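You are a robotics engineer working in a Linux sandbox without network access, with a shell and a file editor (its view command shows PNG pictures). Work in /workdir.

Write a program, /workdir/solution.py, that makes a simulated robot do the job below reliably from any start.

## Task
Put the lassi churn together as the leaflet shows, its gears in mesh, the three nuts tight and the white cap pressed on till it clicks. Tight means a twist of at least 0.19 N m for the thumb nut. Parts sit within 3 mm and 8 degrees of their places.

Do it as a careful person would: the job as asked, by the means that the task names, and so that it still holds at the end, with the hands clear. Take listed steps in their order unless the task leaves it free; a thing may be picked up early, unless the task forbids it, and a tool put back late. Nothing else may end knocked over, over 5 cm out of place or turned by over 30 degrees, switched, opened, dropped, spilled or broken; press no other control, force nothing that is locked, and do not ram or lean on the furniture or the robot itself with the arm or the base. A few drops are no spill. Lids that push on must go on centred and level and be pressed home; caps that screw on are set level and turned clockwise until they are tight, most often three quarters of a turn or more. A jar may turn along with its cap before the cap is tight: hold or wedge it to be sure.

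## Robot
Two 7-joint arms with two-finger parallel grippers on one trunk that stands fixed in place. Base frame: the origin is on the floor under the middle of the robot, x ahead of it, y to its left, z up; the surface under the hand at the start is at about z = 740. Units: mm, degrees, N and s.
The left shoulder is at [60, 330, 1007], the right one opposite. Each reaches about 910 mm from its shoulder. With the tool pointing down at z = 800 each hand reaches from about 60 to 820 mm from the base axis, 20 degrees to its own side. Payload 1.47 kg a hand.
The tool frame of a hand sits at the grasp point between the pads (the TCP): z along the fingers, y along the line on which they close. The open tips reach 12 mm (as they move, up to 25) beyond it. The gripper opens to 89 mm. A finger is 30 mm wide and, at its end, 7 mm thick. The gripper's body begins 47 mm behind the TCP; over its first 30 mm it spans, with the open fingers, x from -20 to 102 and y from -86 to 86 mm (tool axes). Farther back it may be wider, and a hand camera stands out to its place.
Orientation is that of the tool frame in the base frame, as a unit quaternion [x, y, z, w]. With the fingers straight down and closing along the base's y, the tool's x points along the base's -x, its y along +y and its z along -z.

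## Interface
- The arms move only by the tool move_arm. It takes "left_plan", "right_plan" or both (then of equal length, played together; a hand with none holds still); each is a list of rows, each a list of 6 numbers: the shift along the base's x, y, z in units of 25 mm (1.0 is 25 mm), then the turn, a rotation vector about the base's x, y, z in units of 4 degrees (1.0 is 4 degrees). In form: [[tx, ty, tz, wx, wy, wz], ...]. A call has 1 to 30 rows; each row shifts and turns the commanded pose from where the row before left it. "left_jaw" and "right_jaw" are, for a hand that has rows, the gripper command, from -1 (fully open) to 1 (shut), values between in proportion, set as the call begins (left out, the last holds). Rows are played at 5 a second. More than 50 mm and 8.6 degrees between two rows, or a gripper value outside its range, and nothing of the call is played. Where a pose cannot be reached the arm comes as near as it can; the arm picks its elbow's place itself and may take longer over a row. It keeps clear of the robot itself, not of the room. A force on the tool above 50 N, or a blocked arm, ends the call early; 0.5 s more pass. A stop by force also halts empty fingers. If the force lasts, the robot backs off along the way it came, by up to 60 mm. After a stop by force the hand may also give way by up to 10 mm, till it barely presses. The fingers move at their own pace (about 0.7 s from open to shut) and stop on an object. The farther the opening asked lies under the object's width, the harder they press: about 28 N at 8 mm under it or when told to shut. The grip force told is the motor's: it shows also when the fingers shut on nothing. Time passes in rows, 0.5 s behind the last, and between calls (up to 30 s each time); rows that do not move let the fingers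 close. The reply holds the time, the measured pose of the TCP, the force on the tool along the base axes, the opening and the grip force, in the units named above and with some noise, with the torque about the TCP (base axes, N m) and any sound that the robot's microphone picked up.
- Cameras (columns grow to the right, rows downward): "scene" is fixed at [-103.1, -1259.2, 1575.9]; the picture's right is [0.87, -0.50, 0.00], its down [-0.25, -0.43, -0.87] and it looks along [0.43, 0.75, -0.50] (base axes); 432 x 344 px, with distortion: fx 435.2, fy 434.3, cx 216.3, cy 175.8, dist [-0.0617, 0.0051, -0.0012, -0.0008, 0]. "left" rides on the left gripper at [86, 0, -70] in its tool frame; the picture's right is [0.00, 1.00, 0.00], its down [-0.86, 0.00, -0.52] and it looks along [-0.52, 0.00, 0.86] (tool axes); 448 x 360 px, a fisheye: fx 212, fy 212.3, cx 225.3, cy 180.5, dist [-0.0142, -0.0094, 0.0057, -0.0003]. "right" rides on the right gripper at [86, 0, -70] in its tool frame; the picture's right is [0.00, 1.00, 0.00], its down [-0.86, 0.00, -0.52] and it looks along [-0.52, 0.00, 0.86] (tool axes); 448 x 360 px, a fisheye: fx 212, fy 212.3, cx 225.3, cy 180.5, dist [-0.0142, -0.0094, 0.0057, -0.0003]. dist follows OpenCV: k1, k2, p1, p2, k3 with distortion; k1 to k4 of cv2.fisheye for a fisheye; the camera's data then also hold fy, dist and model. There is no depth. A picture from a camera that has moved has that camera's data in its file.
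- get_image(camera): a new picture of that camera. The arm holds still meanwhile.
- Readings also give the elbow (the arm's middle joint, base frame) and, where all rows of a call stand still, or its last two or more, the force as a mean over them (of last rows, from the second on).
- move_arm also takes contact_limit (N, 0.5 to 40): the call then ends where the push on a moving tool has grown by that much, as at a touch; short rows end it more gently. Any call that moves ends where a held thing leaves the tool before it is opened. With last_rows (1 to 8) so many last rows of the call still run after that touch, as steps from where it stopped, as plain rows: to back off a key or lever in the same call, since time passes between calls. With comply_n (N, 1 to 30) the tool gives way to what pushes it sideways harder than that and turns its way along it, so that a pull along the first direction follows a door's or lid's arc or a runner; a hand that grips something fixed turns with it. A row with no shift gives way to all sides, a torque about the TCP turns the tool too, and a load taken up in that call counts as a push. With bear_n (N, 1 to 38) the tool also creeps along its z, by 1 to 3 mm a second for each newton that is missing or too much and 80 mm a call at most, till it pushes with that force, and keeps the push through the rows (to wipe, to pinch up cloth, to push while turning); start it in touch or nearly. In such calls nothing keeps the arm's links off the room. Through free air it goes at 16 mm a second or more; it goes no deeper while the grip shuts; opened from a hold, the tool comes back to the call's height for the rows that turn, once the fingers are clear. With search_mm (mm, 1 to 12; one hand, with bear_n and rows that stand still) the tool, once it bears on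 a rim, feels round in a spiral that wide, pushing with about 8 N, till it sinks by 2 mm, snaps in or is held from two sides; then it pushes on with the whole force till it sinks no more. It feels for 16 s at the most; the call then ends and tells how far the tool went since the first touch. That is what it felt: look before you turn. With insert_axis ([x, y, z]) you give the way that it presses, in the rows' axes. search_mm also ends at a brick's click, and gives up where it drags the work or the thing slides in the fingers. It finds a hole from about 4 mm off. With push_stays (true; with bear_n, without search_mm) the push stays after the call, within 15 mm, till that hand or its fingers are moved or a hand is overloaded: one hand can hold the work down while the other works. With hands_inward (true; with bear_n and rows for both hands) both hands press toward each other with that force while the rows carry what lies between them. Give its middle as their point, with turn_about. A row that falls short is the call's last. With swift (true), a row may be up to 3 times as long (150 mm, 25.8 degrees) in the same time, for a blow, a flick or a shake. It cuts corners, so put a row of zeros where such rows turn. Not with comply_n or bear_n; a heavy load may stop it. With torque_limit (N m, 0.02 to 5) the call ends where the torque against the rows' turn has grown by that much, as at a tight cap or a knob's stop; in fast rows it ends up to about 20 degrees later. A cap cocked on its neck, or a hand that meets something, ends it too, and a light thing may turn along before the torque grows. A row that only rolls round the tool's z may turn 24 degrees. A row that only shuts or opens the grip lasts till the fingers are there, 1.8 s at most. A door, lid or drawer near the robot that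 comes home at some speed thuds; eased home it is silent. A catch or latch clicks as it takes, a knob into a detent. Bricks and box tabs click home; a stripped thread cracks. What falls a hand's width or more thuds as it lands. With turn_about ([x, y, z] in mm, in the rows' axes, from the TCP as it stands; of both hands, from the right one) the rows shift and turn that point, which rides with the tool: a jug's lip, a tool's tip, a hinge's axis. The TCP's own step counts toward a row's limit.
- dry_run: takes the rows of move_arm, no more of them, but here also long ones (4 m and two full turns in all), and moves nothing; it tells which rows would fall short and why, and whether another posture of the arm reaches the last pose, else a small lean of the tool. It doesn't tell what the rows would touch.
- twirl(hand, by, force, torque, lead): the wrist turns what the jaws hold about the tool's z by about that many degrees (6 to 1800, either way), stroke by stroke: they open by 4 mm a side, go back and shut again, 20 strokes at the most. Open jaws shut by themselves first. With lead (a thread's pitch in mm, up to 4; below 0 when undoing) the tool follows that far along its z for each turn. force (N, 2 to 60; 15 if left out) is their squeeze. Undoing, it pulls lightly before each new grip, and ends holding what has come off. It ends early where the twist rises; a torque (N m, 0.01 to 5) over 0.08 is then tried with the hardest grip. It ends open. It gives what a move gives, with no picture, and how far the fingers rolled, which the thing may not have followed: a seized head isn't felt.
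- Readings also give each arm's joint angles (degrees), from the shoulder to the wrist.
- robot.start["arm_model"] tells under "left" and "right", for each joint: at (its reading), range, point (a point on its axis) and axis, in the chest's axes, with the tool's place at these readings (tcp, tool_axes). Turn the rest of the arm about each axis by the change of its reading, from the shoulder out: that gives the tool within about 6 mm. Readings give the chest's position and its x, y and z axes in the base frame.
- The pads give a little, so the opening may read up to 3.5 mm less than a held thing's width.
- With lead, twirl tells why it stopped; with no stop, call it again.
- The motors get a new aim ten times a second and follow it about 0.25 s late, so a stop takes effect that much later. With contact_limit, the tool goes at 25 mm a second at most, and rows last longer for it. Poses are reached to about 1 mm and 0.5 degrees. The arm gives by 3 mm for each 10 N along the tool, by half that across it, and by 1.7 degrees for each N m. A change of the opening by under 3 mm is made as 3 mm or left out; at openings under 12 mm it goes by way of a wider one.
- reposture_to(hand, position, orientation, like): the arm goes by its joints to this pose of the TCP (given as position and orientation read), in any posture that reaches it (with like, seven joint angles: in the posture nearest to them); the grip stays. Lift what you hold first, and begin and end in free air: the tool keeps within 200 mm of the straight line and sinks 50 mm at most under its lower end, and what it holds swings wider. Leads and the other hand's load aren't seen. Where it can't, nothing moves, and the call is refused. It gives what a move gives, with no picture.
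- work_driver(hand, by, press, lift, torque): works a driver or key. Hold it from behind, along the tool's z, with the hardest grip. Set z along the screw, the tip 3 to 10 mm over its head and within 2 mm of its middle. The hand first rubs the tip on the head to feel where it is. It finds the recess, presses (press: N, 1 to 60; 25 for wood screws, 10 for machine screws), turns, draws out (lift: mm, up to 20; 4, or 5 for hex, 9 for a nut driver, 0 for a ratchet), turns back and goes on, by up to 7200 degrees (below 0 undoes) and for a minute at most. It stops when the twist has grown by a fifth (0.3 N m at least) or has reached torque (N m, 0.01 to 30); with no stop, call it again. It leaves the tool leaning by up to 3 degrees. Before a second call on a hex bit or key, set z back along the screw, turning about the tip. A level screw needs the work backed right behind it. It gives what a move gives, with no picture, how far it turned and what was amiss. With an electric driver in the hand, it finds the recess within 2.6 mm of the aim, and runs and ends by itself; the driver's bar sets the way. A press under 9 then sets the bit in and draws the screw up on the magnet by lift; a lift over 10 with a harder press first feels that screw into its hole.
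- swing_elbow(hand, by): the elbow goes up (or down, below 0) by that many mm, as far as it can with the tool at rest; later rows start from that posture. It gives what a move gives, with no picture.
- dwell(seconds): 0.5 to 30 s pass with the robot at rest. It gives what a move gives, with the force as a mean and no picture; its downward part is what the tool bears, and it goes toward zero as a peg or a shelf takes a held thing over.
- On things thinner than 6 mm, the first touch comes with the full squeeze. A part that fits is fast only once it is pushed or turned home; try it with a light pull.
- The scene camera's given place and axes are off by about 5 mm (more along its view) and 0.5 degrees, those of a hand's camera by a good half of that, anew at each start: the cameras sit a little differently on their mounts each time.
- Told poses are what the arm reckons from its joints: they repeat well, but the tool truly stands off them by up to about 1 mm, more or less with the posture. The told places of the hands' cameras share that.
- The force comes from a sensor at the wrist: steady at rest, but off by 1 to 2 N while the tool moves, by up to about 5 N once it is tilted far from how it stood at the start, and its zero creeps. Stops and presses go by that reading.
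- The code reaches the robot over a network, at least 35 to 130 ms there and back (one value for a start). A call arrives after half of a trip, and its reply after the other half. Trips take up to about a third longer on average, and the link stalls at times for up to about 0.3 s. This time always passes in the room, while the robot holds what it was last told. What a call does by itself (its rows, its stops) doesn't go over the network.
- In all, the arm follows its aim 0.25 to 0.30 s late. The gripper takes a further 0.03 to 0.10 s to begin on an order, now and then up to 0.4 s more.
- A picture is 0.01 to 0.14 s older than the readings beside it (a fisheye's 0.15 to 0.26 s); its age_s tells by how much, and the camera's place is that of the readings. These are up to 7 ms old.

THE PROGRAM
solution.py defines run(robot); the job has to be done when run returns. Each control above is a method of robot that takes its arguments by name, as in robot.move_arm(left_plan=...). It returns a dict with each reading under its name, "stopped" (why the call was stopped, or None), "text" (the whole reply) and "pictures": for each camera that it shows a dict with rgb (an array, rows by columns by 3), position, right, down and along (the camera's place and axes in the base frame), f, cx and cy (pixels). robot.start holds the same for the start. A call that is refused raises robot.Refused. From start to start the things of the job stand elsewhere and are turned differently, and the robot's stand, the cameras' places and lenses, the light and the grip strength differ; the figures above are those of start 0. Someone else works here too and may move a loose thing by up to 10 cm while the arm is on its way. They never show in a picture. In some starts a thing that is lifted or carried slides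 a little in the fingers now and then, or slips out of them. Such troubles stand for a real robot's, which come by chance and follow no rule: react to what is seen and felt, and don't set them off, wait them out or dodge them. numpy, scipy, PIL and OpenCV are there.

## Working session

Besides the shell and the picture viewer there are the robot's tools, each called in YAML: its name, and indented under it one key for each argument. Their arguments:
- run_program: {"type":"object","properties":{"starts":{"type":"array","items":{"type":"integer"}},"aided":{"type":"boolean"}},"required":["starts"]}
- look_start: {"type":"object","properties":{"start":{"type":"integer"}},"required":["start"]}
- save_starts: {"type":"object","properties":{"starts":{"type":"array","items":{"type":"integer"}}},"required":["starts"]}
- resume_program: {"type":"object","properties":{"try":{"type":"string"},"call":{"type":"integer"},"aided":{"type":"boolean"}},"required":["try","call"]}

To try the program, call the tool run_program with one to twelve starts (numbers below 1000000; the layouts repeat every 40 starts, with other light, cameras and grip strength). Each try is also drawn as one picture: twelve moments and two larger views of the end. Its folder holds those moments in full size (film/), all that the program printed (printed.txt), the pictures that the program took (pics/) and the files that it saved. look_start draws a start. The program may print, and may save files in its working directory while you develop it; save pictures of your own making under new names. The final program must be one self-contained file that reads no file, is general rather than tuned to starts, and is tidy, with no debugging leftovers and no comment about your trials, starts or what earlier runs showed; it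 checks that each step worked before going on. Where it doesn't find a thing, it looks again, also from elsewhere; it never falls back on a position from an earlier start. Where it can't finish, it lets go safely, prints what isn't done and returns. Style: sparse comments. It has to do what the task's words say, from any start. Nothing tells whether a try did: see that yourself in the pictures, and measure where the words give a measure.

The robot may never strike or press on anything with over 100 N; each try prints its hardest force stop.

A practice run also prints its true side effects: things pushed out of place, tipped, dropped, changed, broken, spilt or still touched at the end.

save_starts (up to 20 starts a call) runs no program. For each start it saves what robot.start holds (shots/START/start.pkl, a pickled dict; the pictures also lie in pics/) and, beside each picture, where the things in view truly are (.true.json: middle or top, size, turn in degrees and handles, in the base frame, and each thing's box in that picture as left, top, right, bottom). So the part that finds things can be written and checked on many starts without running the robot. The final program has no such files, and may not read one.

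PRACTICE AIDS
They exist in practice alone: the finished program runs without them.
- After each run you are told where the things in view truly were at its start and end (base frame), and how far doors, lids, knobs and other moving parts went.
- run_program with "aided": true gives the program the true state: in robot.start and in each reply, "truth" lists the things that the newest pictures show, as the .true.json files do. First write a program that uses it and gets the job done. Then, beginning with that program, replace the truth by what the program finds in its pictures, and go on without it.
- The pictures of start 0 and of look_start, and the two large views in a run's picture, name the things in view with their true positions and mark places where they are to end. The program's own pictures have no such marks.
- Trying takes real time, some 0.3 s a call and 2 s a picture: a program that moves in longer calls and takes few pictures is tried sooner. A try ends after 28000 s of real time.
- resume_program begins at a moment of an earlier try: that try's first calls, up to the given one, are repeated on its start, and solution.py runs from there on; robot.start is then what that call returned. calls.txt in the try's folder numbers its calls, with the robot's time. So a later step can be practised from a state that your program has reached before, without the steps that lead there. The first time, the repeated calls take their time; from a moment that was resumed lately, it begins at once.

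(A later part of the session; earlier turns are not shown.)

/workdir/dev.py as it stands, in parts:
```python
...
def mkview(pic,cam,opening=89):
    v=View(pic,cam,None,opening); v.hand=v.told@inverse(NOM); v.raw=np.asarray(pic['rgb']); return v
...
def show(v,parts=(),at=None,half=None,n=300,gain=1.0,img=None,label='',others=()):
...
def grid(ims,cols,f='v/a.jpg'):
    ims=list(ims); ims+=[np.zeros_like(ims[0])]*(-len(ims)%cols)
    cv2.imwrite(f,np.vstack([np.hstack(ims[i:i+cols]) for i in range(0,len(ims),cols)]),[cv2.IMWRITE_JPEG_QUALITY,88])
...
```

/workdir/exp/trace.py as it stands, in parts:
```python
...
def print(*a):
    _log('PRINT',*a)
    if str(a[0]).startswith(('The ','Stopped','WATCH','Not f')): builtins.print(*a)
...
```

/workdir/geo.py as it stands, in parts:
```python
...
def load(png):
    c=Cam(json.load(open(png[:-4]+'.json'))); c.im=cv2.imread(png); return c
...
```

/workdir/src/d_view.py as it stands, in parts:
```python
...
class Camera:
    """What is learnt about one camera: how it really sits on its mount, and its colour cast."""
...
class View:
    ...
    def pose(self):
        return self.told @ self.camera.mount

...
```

```bash
cd /workdir && cat src/f_bench.py
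```

```text
# ---------------------------------------------------------------- the bench

class Bench:
    """What is known of the table and the things on it."""

    def __init__(self, views):
        self.chart = chart = Chart((250, -720), (1100, 760), 2.0)
        self.fine_chart = Chart((250, -720), (1000, 760), 1.0)
        self.loose, self.built = [], []
        self.dismissed = []  # places where a patch of colour turned out not to be the part
        (bare,), seen = chart.lay(views, TABLE + 1, lambda view: [view.mask('table wood blend')])
        seen = seen > 0.003
        rows = (bare * seen).sum(axis=1) / (seen.sum(axis=1) + 1)
        self.front = chart.places[np.argmax(ndimage.minimum_filter1d(rows, 7) > 0.5), 0, 0] - 6
        strange = np.float32((1 - bare) * seen * (chart.places[..., 0] > self.front + 30))
        (_, self.leaflet), = stencil(chart, strange, block(140, 430, 0, 0, (70, 0)).outline, np.arange(-20, 21, 2.0), border=10)
        self.clutter = np.zeros(bare.shape, bool)
        self.take_stock(views)
        strange = ndimage.binary_closing((strange > 0.55) | ~seen, np.ones((5, 5))) & ~self.covered(chart.places, 45)
        strange &= (self.leaflet_distance(chart.places) > 30) & (self.ground(np.dstack([chart.places, bare]), 5) == TABLE)
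        lumps = ndimage.binary_dilation(ndimage.binary_opening(strange, np.ones((31, 31))), iterations=40, mask=strange)
        self.clutter = ndimage.binary_dilation(lumps, iterations=7)
        self.loose = [part for part in self.loose if self.on_table(part.middle)]
        self.track(chart, views)

    def take_stock(self, views):
        """Finds everything anew in views of the whole table."""
        self.boards = find_boards(self.chart, views)
        self.loose = [part for part in self.loose if part.kind not in ('shaft', *PLATES, *WHITE)]
        if self.fitted('deck'):
            deck = self.fitted('deck')[0]
            pose, score = find_plate('deck', Chart(deck.middle - 220, deck.middle + 220, 2.0), views, self.on_table, deck.pose[2, 3])
            if score > 0.3:
                self.shift_churn(level(pose) @ inverse(level(deck.pose)))
        else:
            pose, score = find_pot(self.chart, views, self.on_table)
            if score < 0.25:
                raise Mishap('the pot is not to be seen')
            if self.built:
                pose = pose @ turn(z=180 * round((yaw_of(self.pot.pose) - yaw_of(pose)) / 180))
                self.shift_churn(pose @ inverse(self.pot.pose))
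            else:
                self.built.append(Part('pot', pose))
        for kind, z in ('deck', BOARD + 12), ('cover', BOARD + 6):
            if self.wanted(kind):
                pose, score = find_plate(kind, self.chart, views, lambda p: self.plate_grounds(p) & ~self.covered(p, 4), z)
                if score > 0.28:
                    self.loose.append(Part(kind, pose))
        if self.wanted('shaft'):
            self.suspect('shaft', apply(self.boards[0].pose, HOLDER))
        self.track(self.chart, views)

    def track(self, chart, views):
        """Forgets the small parts that the views no longer show, and notes those that are new."""
        tidy = self.tidied(views)
        (bare,), seen = chart.lay(tidy, BOARD, lambda view: [view.mask('table wood blend')])
        bare[seen < 0.003] = 0.5
        open_ground = self.on_table(chart.places) & ~self.covered(chart.places, 3) & (seen > 0.01)
        for kinds in [[kind] for kind in PAINT if kind in PATCH and kind not in WHITE] + [['crank'], WHITE]:
            if not any(map(self.wanted, kinds)):
                continue
            size = int((2 * PATCH.get(kinds[0], 25) + 36) / chart.cell)
            found = spots(kinds[0], chart, tidy, (TABLE + 8, BOARD + 8), ndimage.uniform_filter(bare, size))
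            found = [spot for spot in found if chart.at(open_ground, spot[1])] + self.strays(kinds[0], views)
            found.sort(key=lambda spot: -spot[0])
            self.loose = [part for part in self.loose if part.kind not in kinds or not chart.holds(part.middle, 25)
                          or chart.at(seen, part.middle + polar(np.arange(0, 360, 60), 15)).min() < 0.1
                          or any(apart(part.middle, point) < 0.5 * part.shape.radius + 6 for _, point in found)]
            for score, point in found:
                lacking = sum(map(self.wanted, kinds)) > sum(part.kind in kinds for part in self.loose)
                known = [part.middle for part in self.loose if part.shape.radius < 60] + self.dismissed
                if (score > 0.42 or lacking and score > 0.17) and all(apart(point, other) > 15 for other in known):
                    self.suspect(kinds[0], point - 8 * UP)

    def tidied(self, views):
        """The views with nothing in them but the open table: no churn, leaflet or floor."""
        tall = np.maximum(self.heights(self.chart, self.boards + self.loose), (TABLE + RIM) * self.in_pot(self.chart.places))
        tall = cv2.dilate(tall, np.ones((3, 3))) + ~self.on_table(self.chart.places, 7)
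        return [view.without(self.chart, tall) for view in views]

    def strays(self, kind, views):
        """Patches of a part that has fallen into the pot, or onto the deck or the cover."""
        found = []
        for base in (self.fitted('deck') or [self.pot]) + [part for part in self.loose if part.kind in PLATES]:
            chart = Chart(base.middle - 110, base.middle + 110, 2.0)
            heights = base.pose[2, 3] + np.array([8, 26] if base in self.built else [8])
            if kind not in WHITE and (base.kind != 'pot' or kind == 'star'):
                found += [(score, point) for score, point in spots(kind, chart, views, heights, np.ones(chart.places.shape[:2]))
                          if apart(point, base.middle) < 95 and all(apart(point, part.middle) > 15 for part in self.fitted(kind))]
        return [(0.4 * min(score, 1), point) for score, point in found]

    def suspect(self, kind, place):
        self.loose.append(Part(kind, shift(*place - SHAPES[kind].middle * [1, 1, 0]), False))

    def remove(self, part):
        """Forgets a part that has been picked up, and what has been fitted after it."""
        if part in self.built:
            del self.built[self.built.index(part):]
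        else:
            self.loose.remove(part)

    def add_to_churn(self, part):
        self.built.append(part)
        self.loose = [other for other in self.loose if self.wanted(other.kind) or other.kind in WHITE]

    def dismiss(self, part):
        self.loose = [other for other in self.loose if other is not part]
        self.dismissed.append(part.middle)

    def measure(self, part, views):
        """Measures a loose part and its neighbours in close views; one that is not there is forgotten."""
        middle = part.middle
        for board in self.boards:
            if box_distance(apply(inverse(board.pose), middle), board.shape.low, board.shape.high) < 60:
                board.pose, _ = fit(board.shape, board.pose, views, (2, 2, 0.01, 0.01, 0.01, 0.7), 'wood', reaches=(4, 2, 1))
        fallen = part.kind in FAINT and apart(middle, self.pot.middle) < (80 if part.sure else 1)
        if fallen or part.kind in ('shaft', *PLATES):
            method = self.seek_fallen if fallen else self.measure_shaft if part.kind == 'shaft' else self.measure_plate
            pose, there = method(part, views)
            if part.kind == 'shaft' and tilt_of(pose) < 60:
                pose = squared('shaft', pose, views, np.arange(-44, 45, 2.0), self.screens(part))
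            if there:
                part.become(part.kind, pose)
            else:
                self.dismiss(part)
        else:
            self.identify(part, views)
        if part not in self.loose:
            self.track(Chart(middle - 150, middle + 150, 2.0), views)
        for other in list(self.loose):
            if not other.sure and other.kind != 'shaft' and apart(other.middle, middle) < 45 + other.shape.girth:
                self.identify(other, views, keep=True)
        ranked = self.built + sorted(self.loose, key=lambda other: (other is not part, not other.sure))
        self.loose = [other for other in self.loose if not any(
            first.kind == other.kind and np.linalg.norm(first.middle - other.middle) < 9 for first in ranked[:ranked.index(other)])]

    def identify(self, part, views, keep=False):
        kinds = [kind for kind in WHITE if self.wanted(kind)] if part.kind in WHITE else [part.kind]
        if part.kind in (*WHITE, 'spacer') and apart(part.middle, self.pot.middle) > 86:
            views = self.tidied(views)
        pose, score, kind = best_of((*recognise(kind, views, part.middle, self.ground), kind) for kind in kinds)
        if score > 0.6:
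            part.become(kind, pose)
        elif not keep:
            self.dismiss(part)

    def seek_fallen(self, part, views):
        reach, pitch = (15, 3.0) if part.sure else (180, 6.0) if part.kind == 'deck' else (82, 3.0)
        places = Chart(part.middle - reach, part.middle + reach, pitch).places
        places = places[np.linalg.norm(places - part.middle[:2], axis=2) < reach]
        heights = cv2.erode(paint(self.fine_chart, self.boards + self.built), np.ones((3, 3)))
        pose, score = find_fallen(part, views, places, functools.partial(self.fine_chart.at, heights), self.built)
        return pose, score > (0.25 if part.sure else 0.39)

    def scan(self, views, point, reach):
        places = Chart(point - reach, point + reach, 3.0).places
        free = self.on_table(places) & (self.in_pot(places, -4) | ~self.covered(places, 1)) & (self.leaflet_distance(places) > 14)
        places = np.reshape([place for place in places[free] if apart(place, point) < reach
                             and all(apart(place, other) > 12 for other in self.dismissed)], (-1, 2))
        return find_shaft(views, lifted(places, self.ground(lifted(places, 0))), self.built)

    def seek_shaft(self, views):
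        pose, score = self.scan(views, (self.boards[0].middle + self.pot.middle) / 2, 380)
        if score > 0.42:
            self.loose.append(Part('shaft', pose))

    def measure_shaft(self, part, views):
        pose, score = self.boards[0].pose @ shift(*HOLDER), 0.0
        if apart(part.middle, pose[:3, 3]) < 30:
            pose, score = best_of(refit(Part('shaft', pose @ turn(z=yaw)), views, (3, 3, 0.3, 1, 1, 8), self.boards[:1], 3)
                                  for yaw in range(0, 90, 30))
        if score < 0.45:
            astray, agreement = self.scan(views, part.middle, 50 if part.sure else 150)
            again = part.sure and apart(part.middle, apply(astray, part.shape.middle)) < 6
            pose, score = best_of([(pose, score), (self.grounded(astray), agreement - 0.2 + 0.07 * again)])
        return pose, score > 0.28

    def measure_plate(self, part, views):
        pose, score = refit(part, views, (4, 4, 3, 5, 5, 4), spread=4)
        if score < 0.36:
            chart = Chart(part.middle - 200, part.middle + 200, 2.0)
            pose, score = best_of([(pose, score)] + [find_plate(part.kind, chart, views, self.plate_grounds, z)
                                                     for z in (BOARD + 6, part.pose[2, 3], part.pose[2, 3] + 25)])
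        return pose, score > 0.36

    def measure_churn(self, views, shaken=False):
        """Measures what is built so far; tells whether it is still there."""
        base = (self.fitted('deck') or self.built)[0]
        first = self.built.index(base)
        slack, others = (2, 2, 0.7, 0.1, 0.1, 2), self.built[first + 1:] * bool(first)
        pose, score = refit(base, views, slack, others, 3)
        if base is self.pot:
            if shaken or apart(pose[:3, 3], base.pose[:3, 3]) > 4:
                pose, score = fit(base.shape, turned_by_ears(pose, views, range(-20, 21)), views, slack, reaches=(1, 0.5))
        elif shaken or score < 0.4:
            starts = [pose @ turn(z=yaw) for yaw in range(-12, 13, 4)]
            pose, score = best_of(fit(base.shape, start, views, slack, None, others, (2.5, 1, 0.5)) for start in starts)
        if score < 0.25:
            return False
        self.shift_churn(shift(z=base.pose[2, 3] - pose[2, 3]) @ level(pose) @ inverse(level(base.pose)))
        last = self.built[-1]
        if last.kind in ('shaft', 'star', 'sleeve'):
            self.built[1].pose, _ = refit(self.built[1], views, (0.5, 0.5, 0.05, 2, 2, 1), [self.pot, *self.built[2:]])
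        elif last.kind in TEETH:
            last.pose, _ = refit(last, views, (1, 1, 0.05, 0.05, 0.05, 4), self.built[first + 1:-1])
        elif not self.wanted('nut') and self.wanted('crank'):
            gear = self.fitted('large gear')[0]
            gear.pose = shift(*apply(base.pose, LARGE_PIN)) @ turn(z=yaw_of(gear.pose))
            gear.pose = squared(gear.kind, gear.pose, views, np.arange(-44, 45, 2.0), self.fitted('cover'))
        return True

    def screens(self, part):
        """The things that may hide some of a loose part."""
        return self.boards[:part.kind == 'shaft'] + self.built[:5] * (part in self.loose)

    def candidates(self, kind, near):
        """The loose parts that may be of this kind, the nearest first."""
        found = [part for part in self.loose if part.kind == kind or not part.sure and {kind, part.kind} <= {*WHITE}]
        return sorted(found, key=lambda part: apart(part.middle, near))

    @property
    def pot(self):
        return self.built[0]

    def fitted(self, kind):
        return [part for part in self.built if part.kind == kind]

    def wanted(self, kind):
        return COUNT.get(kind, 1) - len(self.fitted(kind))

    def shift_churn(self, change):
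        for part in self.built:
            part.pose = change @ part.pose

    def in_the_way(self, step):
        """The loose parts that the pot would run into if it were slid by this much."""
        track = self.pot.pose[:2, 3] + np.linspace(0, 1, 6)[:, None, None] * step[:2]
        gaps = [np.linalg.norm(apply(part.pose, part.shape.hull)[:, :2] - track, axis=2).min(axis=1) for part in self.loose]
        return [part for part, gap in zip(self.loose, gaps) if gap.min() < min(94 + part.shape.girth * (not part.sure), gap[0] - 1)]

    def leaflet_distance(self, points):
        """Level distance from the ground that the leaning leaflet covers."""
        local = (points[..., :2] - self.leaflet[:2, 3]) @ self.leaflet[:2, :2]
        return box_distance(local, np.array([0, -220]), np.array([400, 220]))

    def on_table(self, points, from_edge=-4):
        within = abs(points[..., 1] - np.mean([board.pose[1, 3] for board in self.boards])) < 570
        within &= points[..., 0] > self.front + from_edge
        return within & (self.leaflet_distance(points) > 4) & ~self.chart.at(self.clutter, points)

    def plate_grounds(self, points):
        """Where the deck or the cover may be, if it is wholly on the table and if it sticks out over the edge."""
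        return np.array([self.on_table(points), self.on_table(points, -35)])

    def in_pot(self, points, grow=0):
        return (np.linalg.norm(points[..., :2] - self.pot.middle[:2], axis=-1) < 78 + grow) & (self.wanted('deck') > 0)

    def covered(self, points, margin):
        """Which points lie under or by the pot, the deck or the cover."""
        heights = paint(self.chart, [part for part in self.built + self.loose if part.shape.radius > 60])
        return self.chart.at(ndimage.distance_transform_edt(heights <= TABLE) * self.chart.cell, points) < margin

    def ground(self, points, grow=0):
        """Height of the flat support under points, with the supports' edges moved out by `grow`."""
        height = TABLE + FLOOR * self.in_pot(points, grow)
        for board in self.boards:
            inside = abs(apply(inverse(board.pose), points)[..., :2]) < board.shape.high[:2] - 1 + grow
            height = np.where(inside.all(axis=-1), BOARD, height)
        for deck in self.fitted('deck'):
            height = np.where(np.linalg.norm((points - deck.pose[:3, 3])[..., :2], axis=-1) < 86 + grow, deck.pose[2, 3], height)
        return height

    def grounded(self, pose):
        """The pose of a lying shaft, with its collar and its upper end set on the ground where they are near it."""
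        collar, end = apply(pose, [22 * UP, 98 * UP])
        rises = self.ground(np.array([collar, end])) + [9 - collar[2], 4 - end[2]]
        rises *= abs(rises) < 4.5
        lean = np.degrees((rises[1] - rises[0]) / 76) * np.cross(pose[:3, 2], UP)
        return shift(*collar + rises[0] * UP) @ turn(*lean) @ shift(*-collar) @ pose

    def heights(self, chart, without):
        heights = paint(chart, [part for part in self.boards + self.built + self.loose if part not in without])
        local = (chart.places - self.leaflet[:2, 3]) @ self.leaflet[:2, :2]
        leaflet = np.clip((local[..., 0] + 3) / 0.43, 0, 280) * (abs(local[..., 1]) < 222)
        return np.float32(np.maximum(heights, TABLE + np.maximum(leaflet, 45 * self.chart.at(self.clutter, chart.places))))

    def free_spots(self, part, shoulders, shun=None):
        """Roomy flat places for setting a part down within reach of these shoulders, the best first."""
        places, heights = self.chart.places, self.heights(self.chart, [part])
        steps = ndimage.maximum_filter(heights, 3) > ndimage.minimum_filter(heights, 3) + 1
        steps |= (places[..., 0] < self.front + 30) | (abs(places[..., 1] - self.pot.pose[1, 3]) > 440)
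        if shun is not None:
            steps |= shun(places)
        flat, roomy, open_air = (ndimage.distance_transform_edt(~blocked) * self.chart.cell
                                 for blocked in (steps, heights > BOARD + 9, heights > BOARD + 40))
        size = 25 if part.kind == 'shaft' else part.shape.girth
        merit = np.minimum(flat - size, 22) + 0.6 * np.minimum(roomy - size, 55) + 0.3 * np.minimum(open_air, 120)
        merit[flat < size + 5] = -1e4
        for shoulder in shoulders:
            reach = np.linalg.norm(places - shoulder[:2], axis=2)
            merit -= 0.05 * abs(reach - 500) + 1e4 * ((reach > 690) | (reach < 330))
        found = []
        for _ in range(8):
            cell = np.unravel_index(np.argmax(merit), merit.shape)
            if merit[cell] > -1e3:
                found.append(np.r_[places[cell], heights[cell]])
            merit[np.linalg.norm(places - places[cell], axis=2) < 45] = -1e4
        return found


def paint(chart, parts):
    """The heights of these parts over the table."""
    patches = []
    for part in parts:
        for prism in part.shape.solids if part.sure else [disc(part.shape.girth + 4, 0, part.shape.high[2] + 8, part.shape.middle)]:
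            corners = apply(part.pose, np.vstack([lifted(prism.outline, z) for z in (prism.z0, prism.z1)]))
            hull = cv2.convexHull(np.int32((corners[:, :2] - chart.low)[:, ::-1] / chart.cell * 8))
            hollow = part.kind == 'pot' and prism is part.shape.solids[0]
            patches += [(corners[:, 2].max(), hull, hollow)] + [(TABLE + FLOOR, hull, False)] * hollow
    heights = np.full(chart.places.shape[:2], TABLE, np.float32)
    for top, hull, hollow in sorted(patches, key=lambda patch: patch[0]):
        if hollow:
            cv2.polylines(heights, [hull], True, top, int(4 / chart.cell), shift=3)
        else:
            cv2.fillConvexPoly(heights, hull, top, shift=3)
    return heights
```

```bash
cd /workdir && cat > /tmp/g.py <<'E'
from dev import *
import os
def pics(run):
    F=sorted((int(os.path.basename(f).split('_')[0]),f) for f in glob.glob(f'runs/{run}/pics/*.png'))
    return [(n,f) for n,f in F if n and 'scene' not in f]
def V(f,cam=None,opening=89):
    pic=json.load(open(f[:-3]+'json')); pic['rgb']=cv2.imread(f)[...,::-1]
    return mkview(pic,cam or Camera(),opening)
E
cp /tmp/g.py plain.py; python - <<'E'
from plain import *
F=pics('038_start273')
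ims=[]
for n,f in F[12:42]:
    v=V(f); 
    if np.linalg.norm(v.pose[:2,3]-[503,64])<220:
        ims.append(show(v,[],at=[503,64,790],half=70,n=320,gain=1.3,label=f'{n} {f[-9:-4]}'))
print(len(ims)); grid(ims[:20],5)
F=pics('038_start206')
ims=[]
for n,f in F[12:60]:
    v=V(f); 
    if np.linalg.norm(v.pose[:2,3]-[493,138])<220:
        ims.append(show(v,[],at=[493,138,790],half=70,n=320,gain=1.3,label=f'{n} {f[-9:-4]}'))
print(len(ims)); grid(ims[:30],6,'v/b.jpg')
E
```

```text
18
31
```

View /workdir/v/a.jpg

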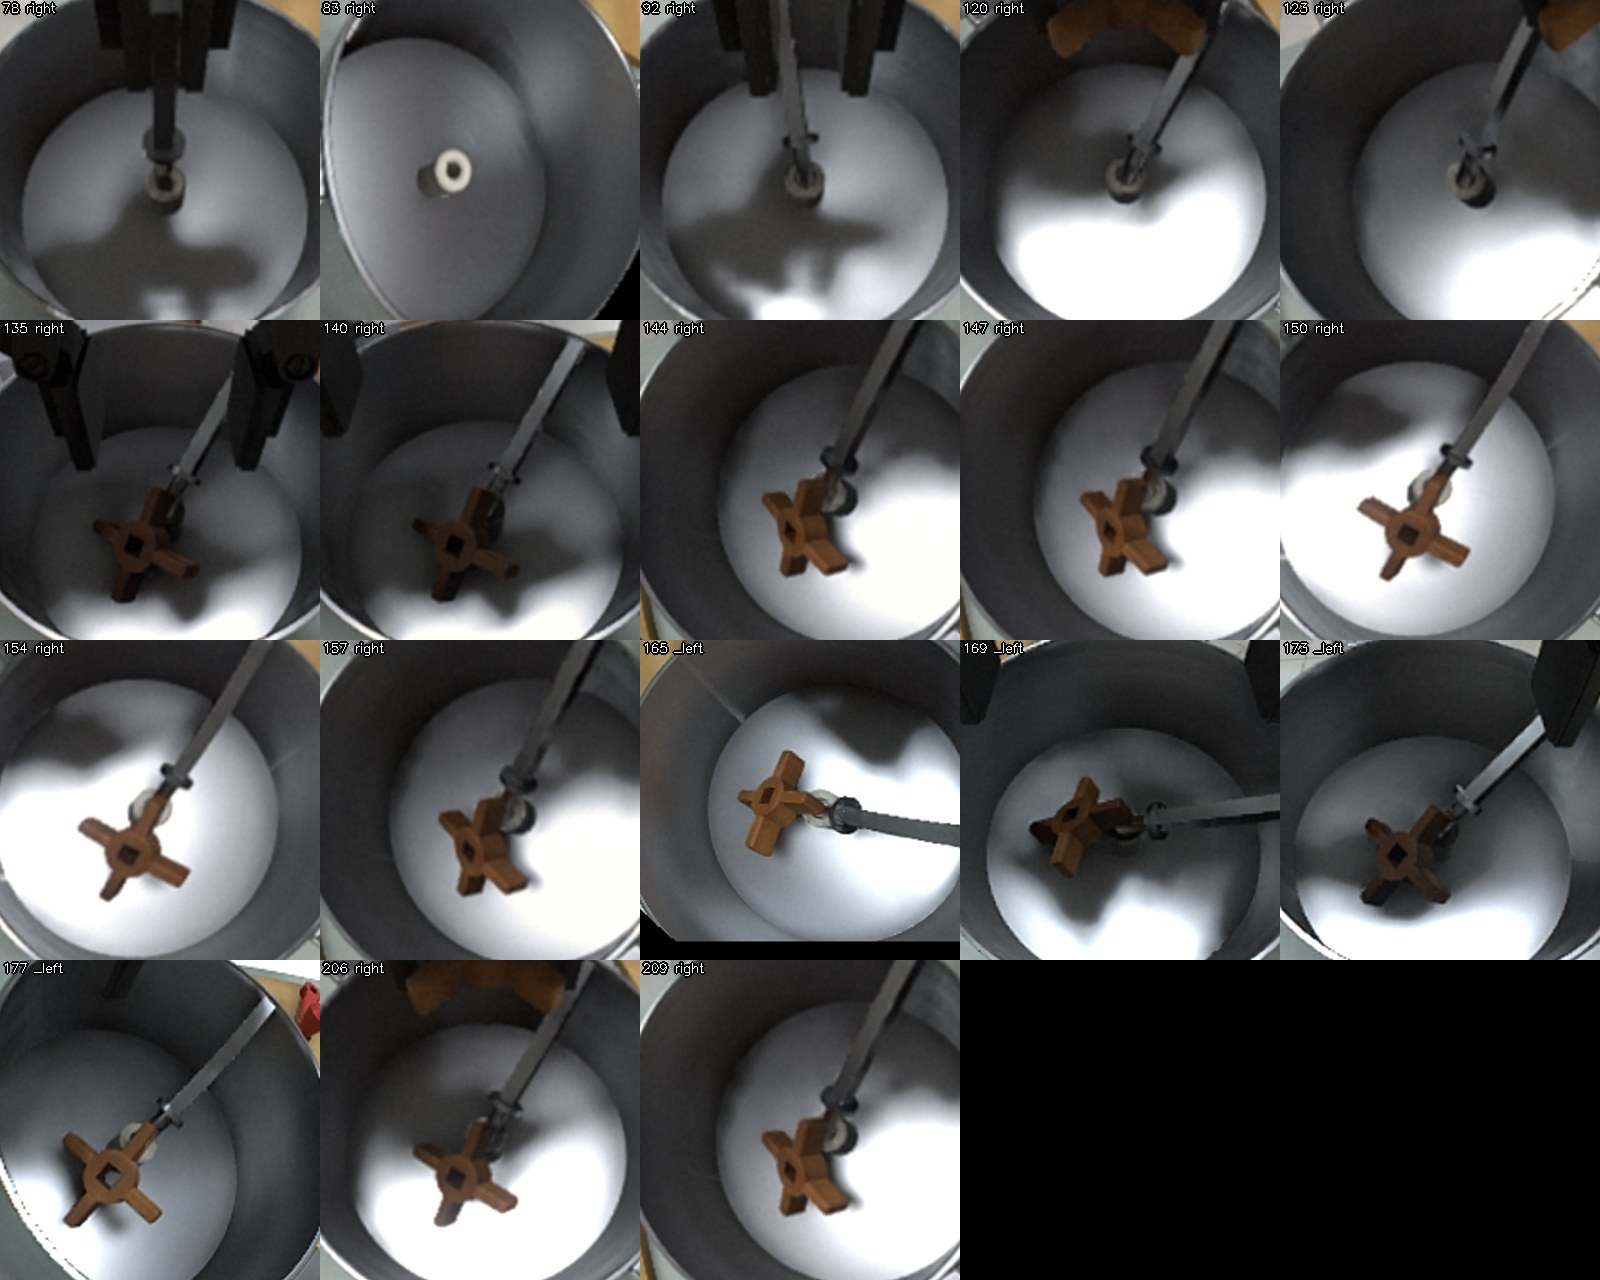

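View /workdir/v/b.jpg

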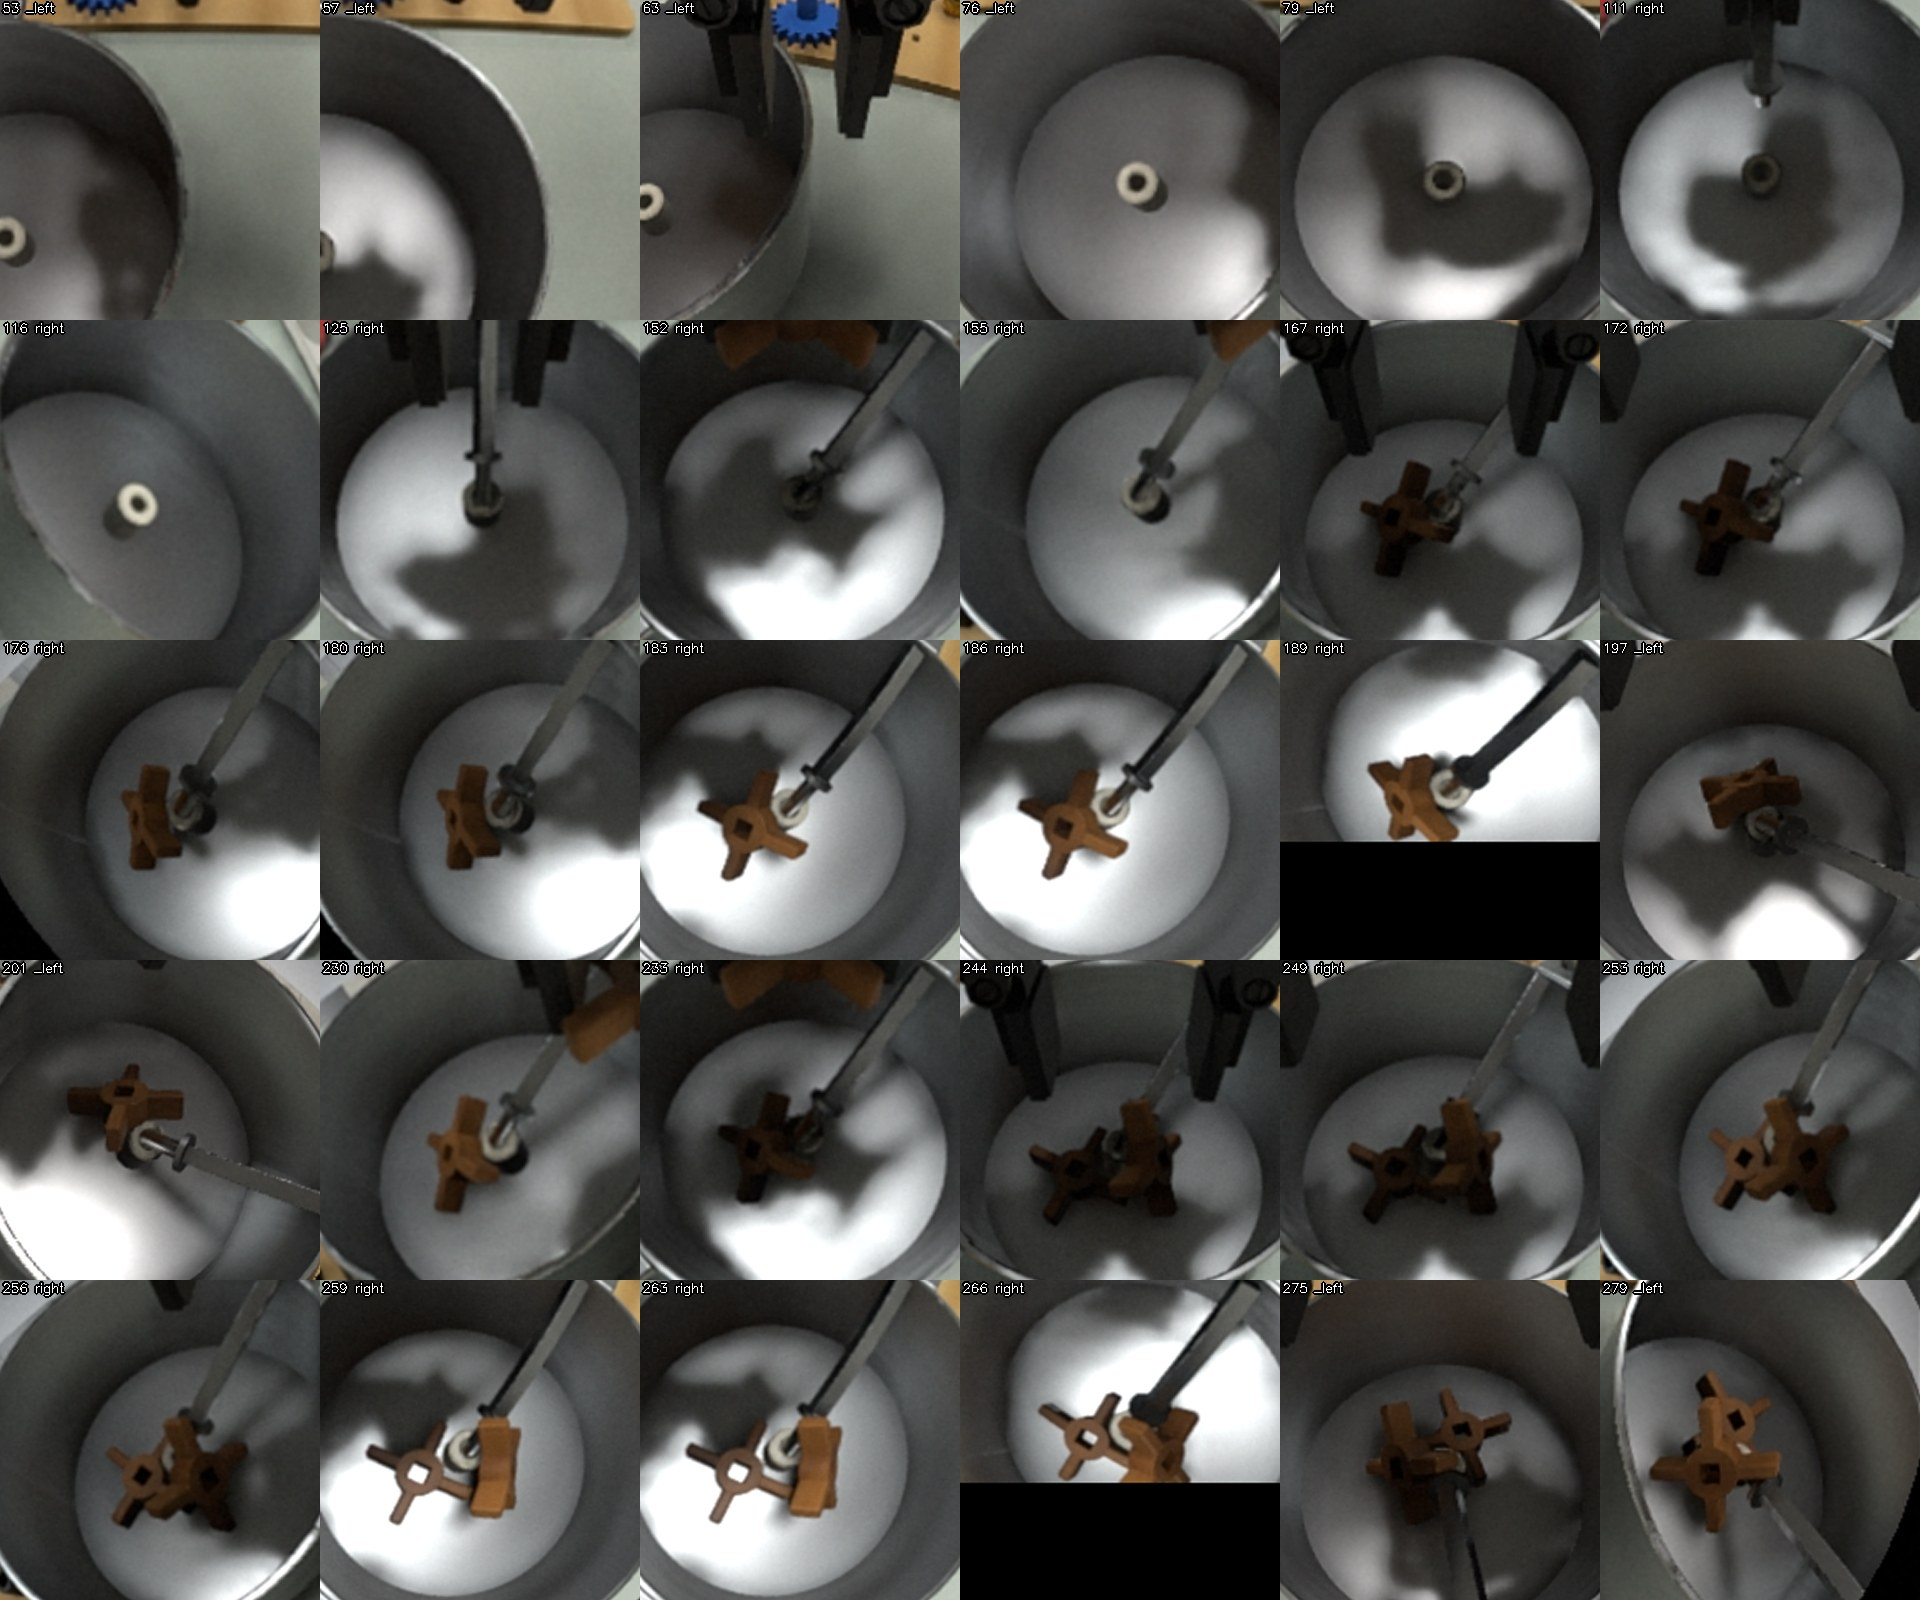

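```bash
cd /workdir && cat src/c_parts.py | head -90
```

```text
# ---------------------------------------------------------------- the churn

def toothed(count, height):
    pitch_radius = 1.5 * count
    flank = [(pitch_radius - 3.85, 2.0), (pitch_radius - 0.4, 2.0), (pitch_radius + 2.6, 0.72)]
    tooth = np.array([(r, -w, 0) for r, w in flank] + [(r, w, 0) for r, w in flank[::-1]])
    return Prism(np.vstack([apply(turn(z=360 * k / count), tooth) for k in range(count)]), 0, height)


EARS = np.array([[95, 0, 0], [-95, 0, 0.0]])
STUDS = np.array([[-34, 30, 0], [60, 48, 0], [20, -52, 0.0]])
LARGE_PIN, MIDDLE_PIN, SPOUT = np.array([[51.3, 0, 0], [16.5, 28.8, 0], [-48, -28, 0.0]])
FLOOR, RIM = 5.0, 86.0
HOLDER, KNOB = np.array([[115, 100, 1.0], [68, 0, 0]])
TEETH = {'small gear': 10, 'middle gear': 12, 'large gear': 18}
SHAPES = {
    'pot': Shape([disc(82, 0, RIM)] + [block(24, 24, 82, 86, 0.98 * at) for at in EARS]
                 + [disc(4, 86, 97, at, bevel=1) for at in EARS] + [disc(7.5, FLOOR, 25)], [disc(78.3, FLOOR, RIM)], pitch=2.0),
    'shaft': Shape([disc(3.5, 0, 20), disc(9, 20, 24), block(8, 8, 24, 98)]),
    'star': Shape([disc(12, 0, 14), block(58, 6.4, 1, 13), block(6.4, 58, 1, 13)], [block(8.8, 8.8, 0, 14)]),
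    'sleeve': Shape([disc(11, 0, 16, bevel=0.4)], [disc(6, 0, 16, bevel=0.3)]),
    'deck': Shape([plate([((0, 0), 85)] + [(at, 11) for at in EARS], -5, 0), disc(15.2, 0, 14, SPOUT)]
                  + [disc(3.9, 0, 32, at, bevel=0.6, plain=False) for at in STUDS]
                  + [disc(3.9, 0, 13, at, bevel=0.8, plain=False) for at in (LARGE_PIN, MIDDLE_PIN)],
                  [disc(6, -5, 0), disc(11.9, -5, 14, SPOUT)] + [disc(4.3, -5, 0, at) for at in EARS], pitch=2.0),
    'small gear': Shape([toothed(10, 9), disc(9.5, 9, 14, bevel=0.2)], [block(8.6, 8.6, 0, 14)]),
    'middle gear': Shape([toothed(12, 9), disc(9.5, 9, 14, bevel=0.2)], [disc(4.3, 0, 14)]),
    'large gear': Shape([toothed(18, 9), disc(8, 9, 30), block(8, 8, 30, 42), disc(2.9, 42, 51, bevel=0.4)]),
    'spacer': Shape([disc(8, 0, 16, bevel=0.3)], [disc(4.4, 0, 16, bevel=0.2)]),
    'cover': Shape([plate([(at - LARGE_PIN, 14) for at in STUDS] + [((0, 0), 20)], 0, 4, plain=False), disc(14, 4, 16)],
                   [disc(4.4, 0, 4, at - LARGE_PIN, plain=False) for at in STUDS] + [disc(8.5, 0, 16)], pitch=1.6),
    'nut': Shape([disc(12.1, 4, 14, bevel=0.2), disc(7.5, 0, 4)], [disc(3.7, 0, 14, bevel=0.4)]),
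    'crank': Shape([disc(10.1, 0, 12), block(68, 13.5, 8, 12, KNOB / 2), disc(8.3, 8, 12, KNOB),
                    disc(6.8, 12, 25, KNOB, flare=(0, 2.9)), disc(9.7, 25, 35, KNOB), disc(6.5, 35, 38.8, KNOB, flare=(3.2, 0))],
                   [block(8.8, 8.8, 0, 12)], rounded=[25, 35]),
    'cap': Shape([disc(9, 0, 10), disc(7.3, 10, 15.5, flare=(1.7, 0))], [disc(3.2, 0, 10)], rounded=[10]),
    'gear board': Shape([block(320, 290, -10, 0), disc(12, 0, 21, HOLDER), disc(5.5, 0, 8, (-45, -45))]
                        + [disc(3.5, 0, 7, at) for at in ((-45, 0), (-45, 50), (-45, 100), (-110, -100))], pitch=5),
    'deck board': Shape([block(330, 290, -10, 0), block(24, 12, 0, 8, (-95, -115))]
                        + [block(120, 10, 0, 8, (-90, y)) for y in (35, 105)], pitch=5),
}
PAINT = {'star': 'brown', 'sleeve': 'white cream steel', 'cap': 'white cream steel', 'small gear': 'orange', 'middle gear': 'green',
         'large gear': 'blue', 'spacer': 'black', 'nut': 'brass', 'crank': 'red', 'deck': 'cream white',
         'gear board': 'wood', 'deck board': 'wood'}
# Glare and blurred rims shift some colours into a neighbouring one; from close by that counts too.
TINT = {**PAINT, 'small gear': 'orange brown', 'star': 'brown orange'}
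# The least turn about its axis that leaves a part looking the same; round parts have none.
PERIOD = {'pot': 180, 'shaft': 90, 'star': 90, 'deck': 360, 'small gear': 180, 'middle gear': 30, 'large gear': 180,
          'cover': 360, 'crank': 360}
COUNT = {'star': 2, 'spacer': 3, 'nut': 3}
REVERSIBLE = 'star', 'sleeve', 'spacer'
LYING_SHAFT = 94  # its tilt when it lies on its collar and its upper end


class Part:
    def __init__(self, kind, pose, sure=True):
        self.become(kind, pose, sure)

    def become(self, kind, pose, sure=True):
        self.kind, self.pose = kind, pose
        self.shape, self.colour = SHAPES[kind], TINT.get(kind)
        self.sure = sure  # the pose is measured, not guessed from a patch of colour

    @property
    def middle(self):
        return apply(self.pose, self.shape.middle)
```

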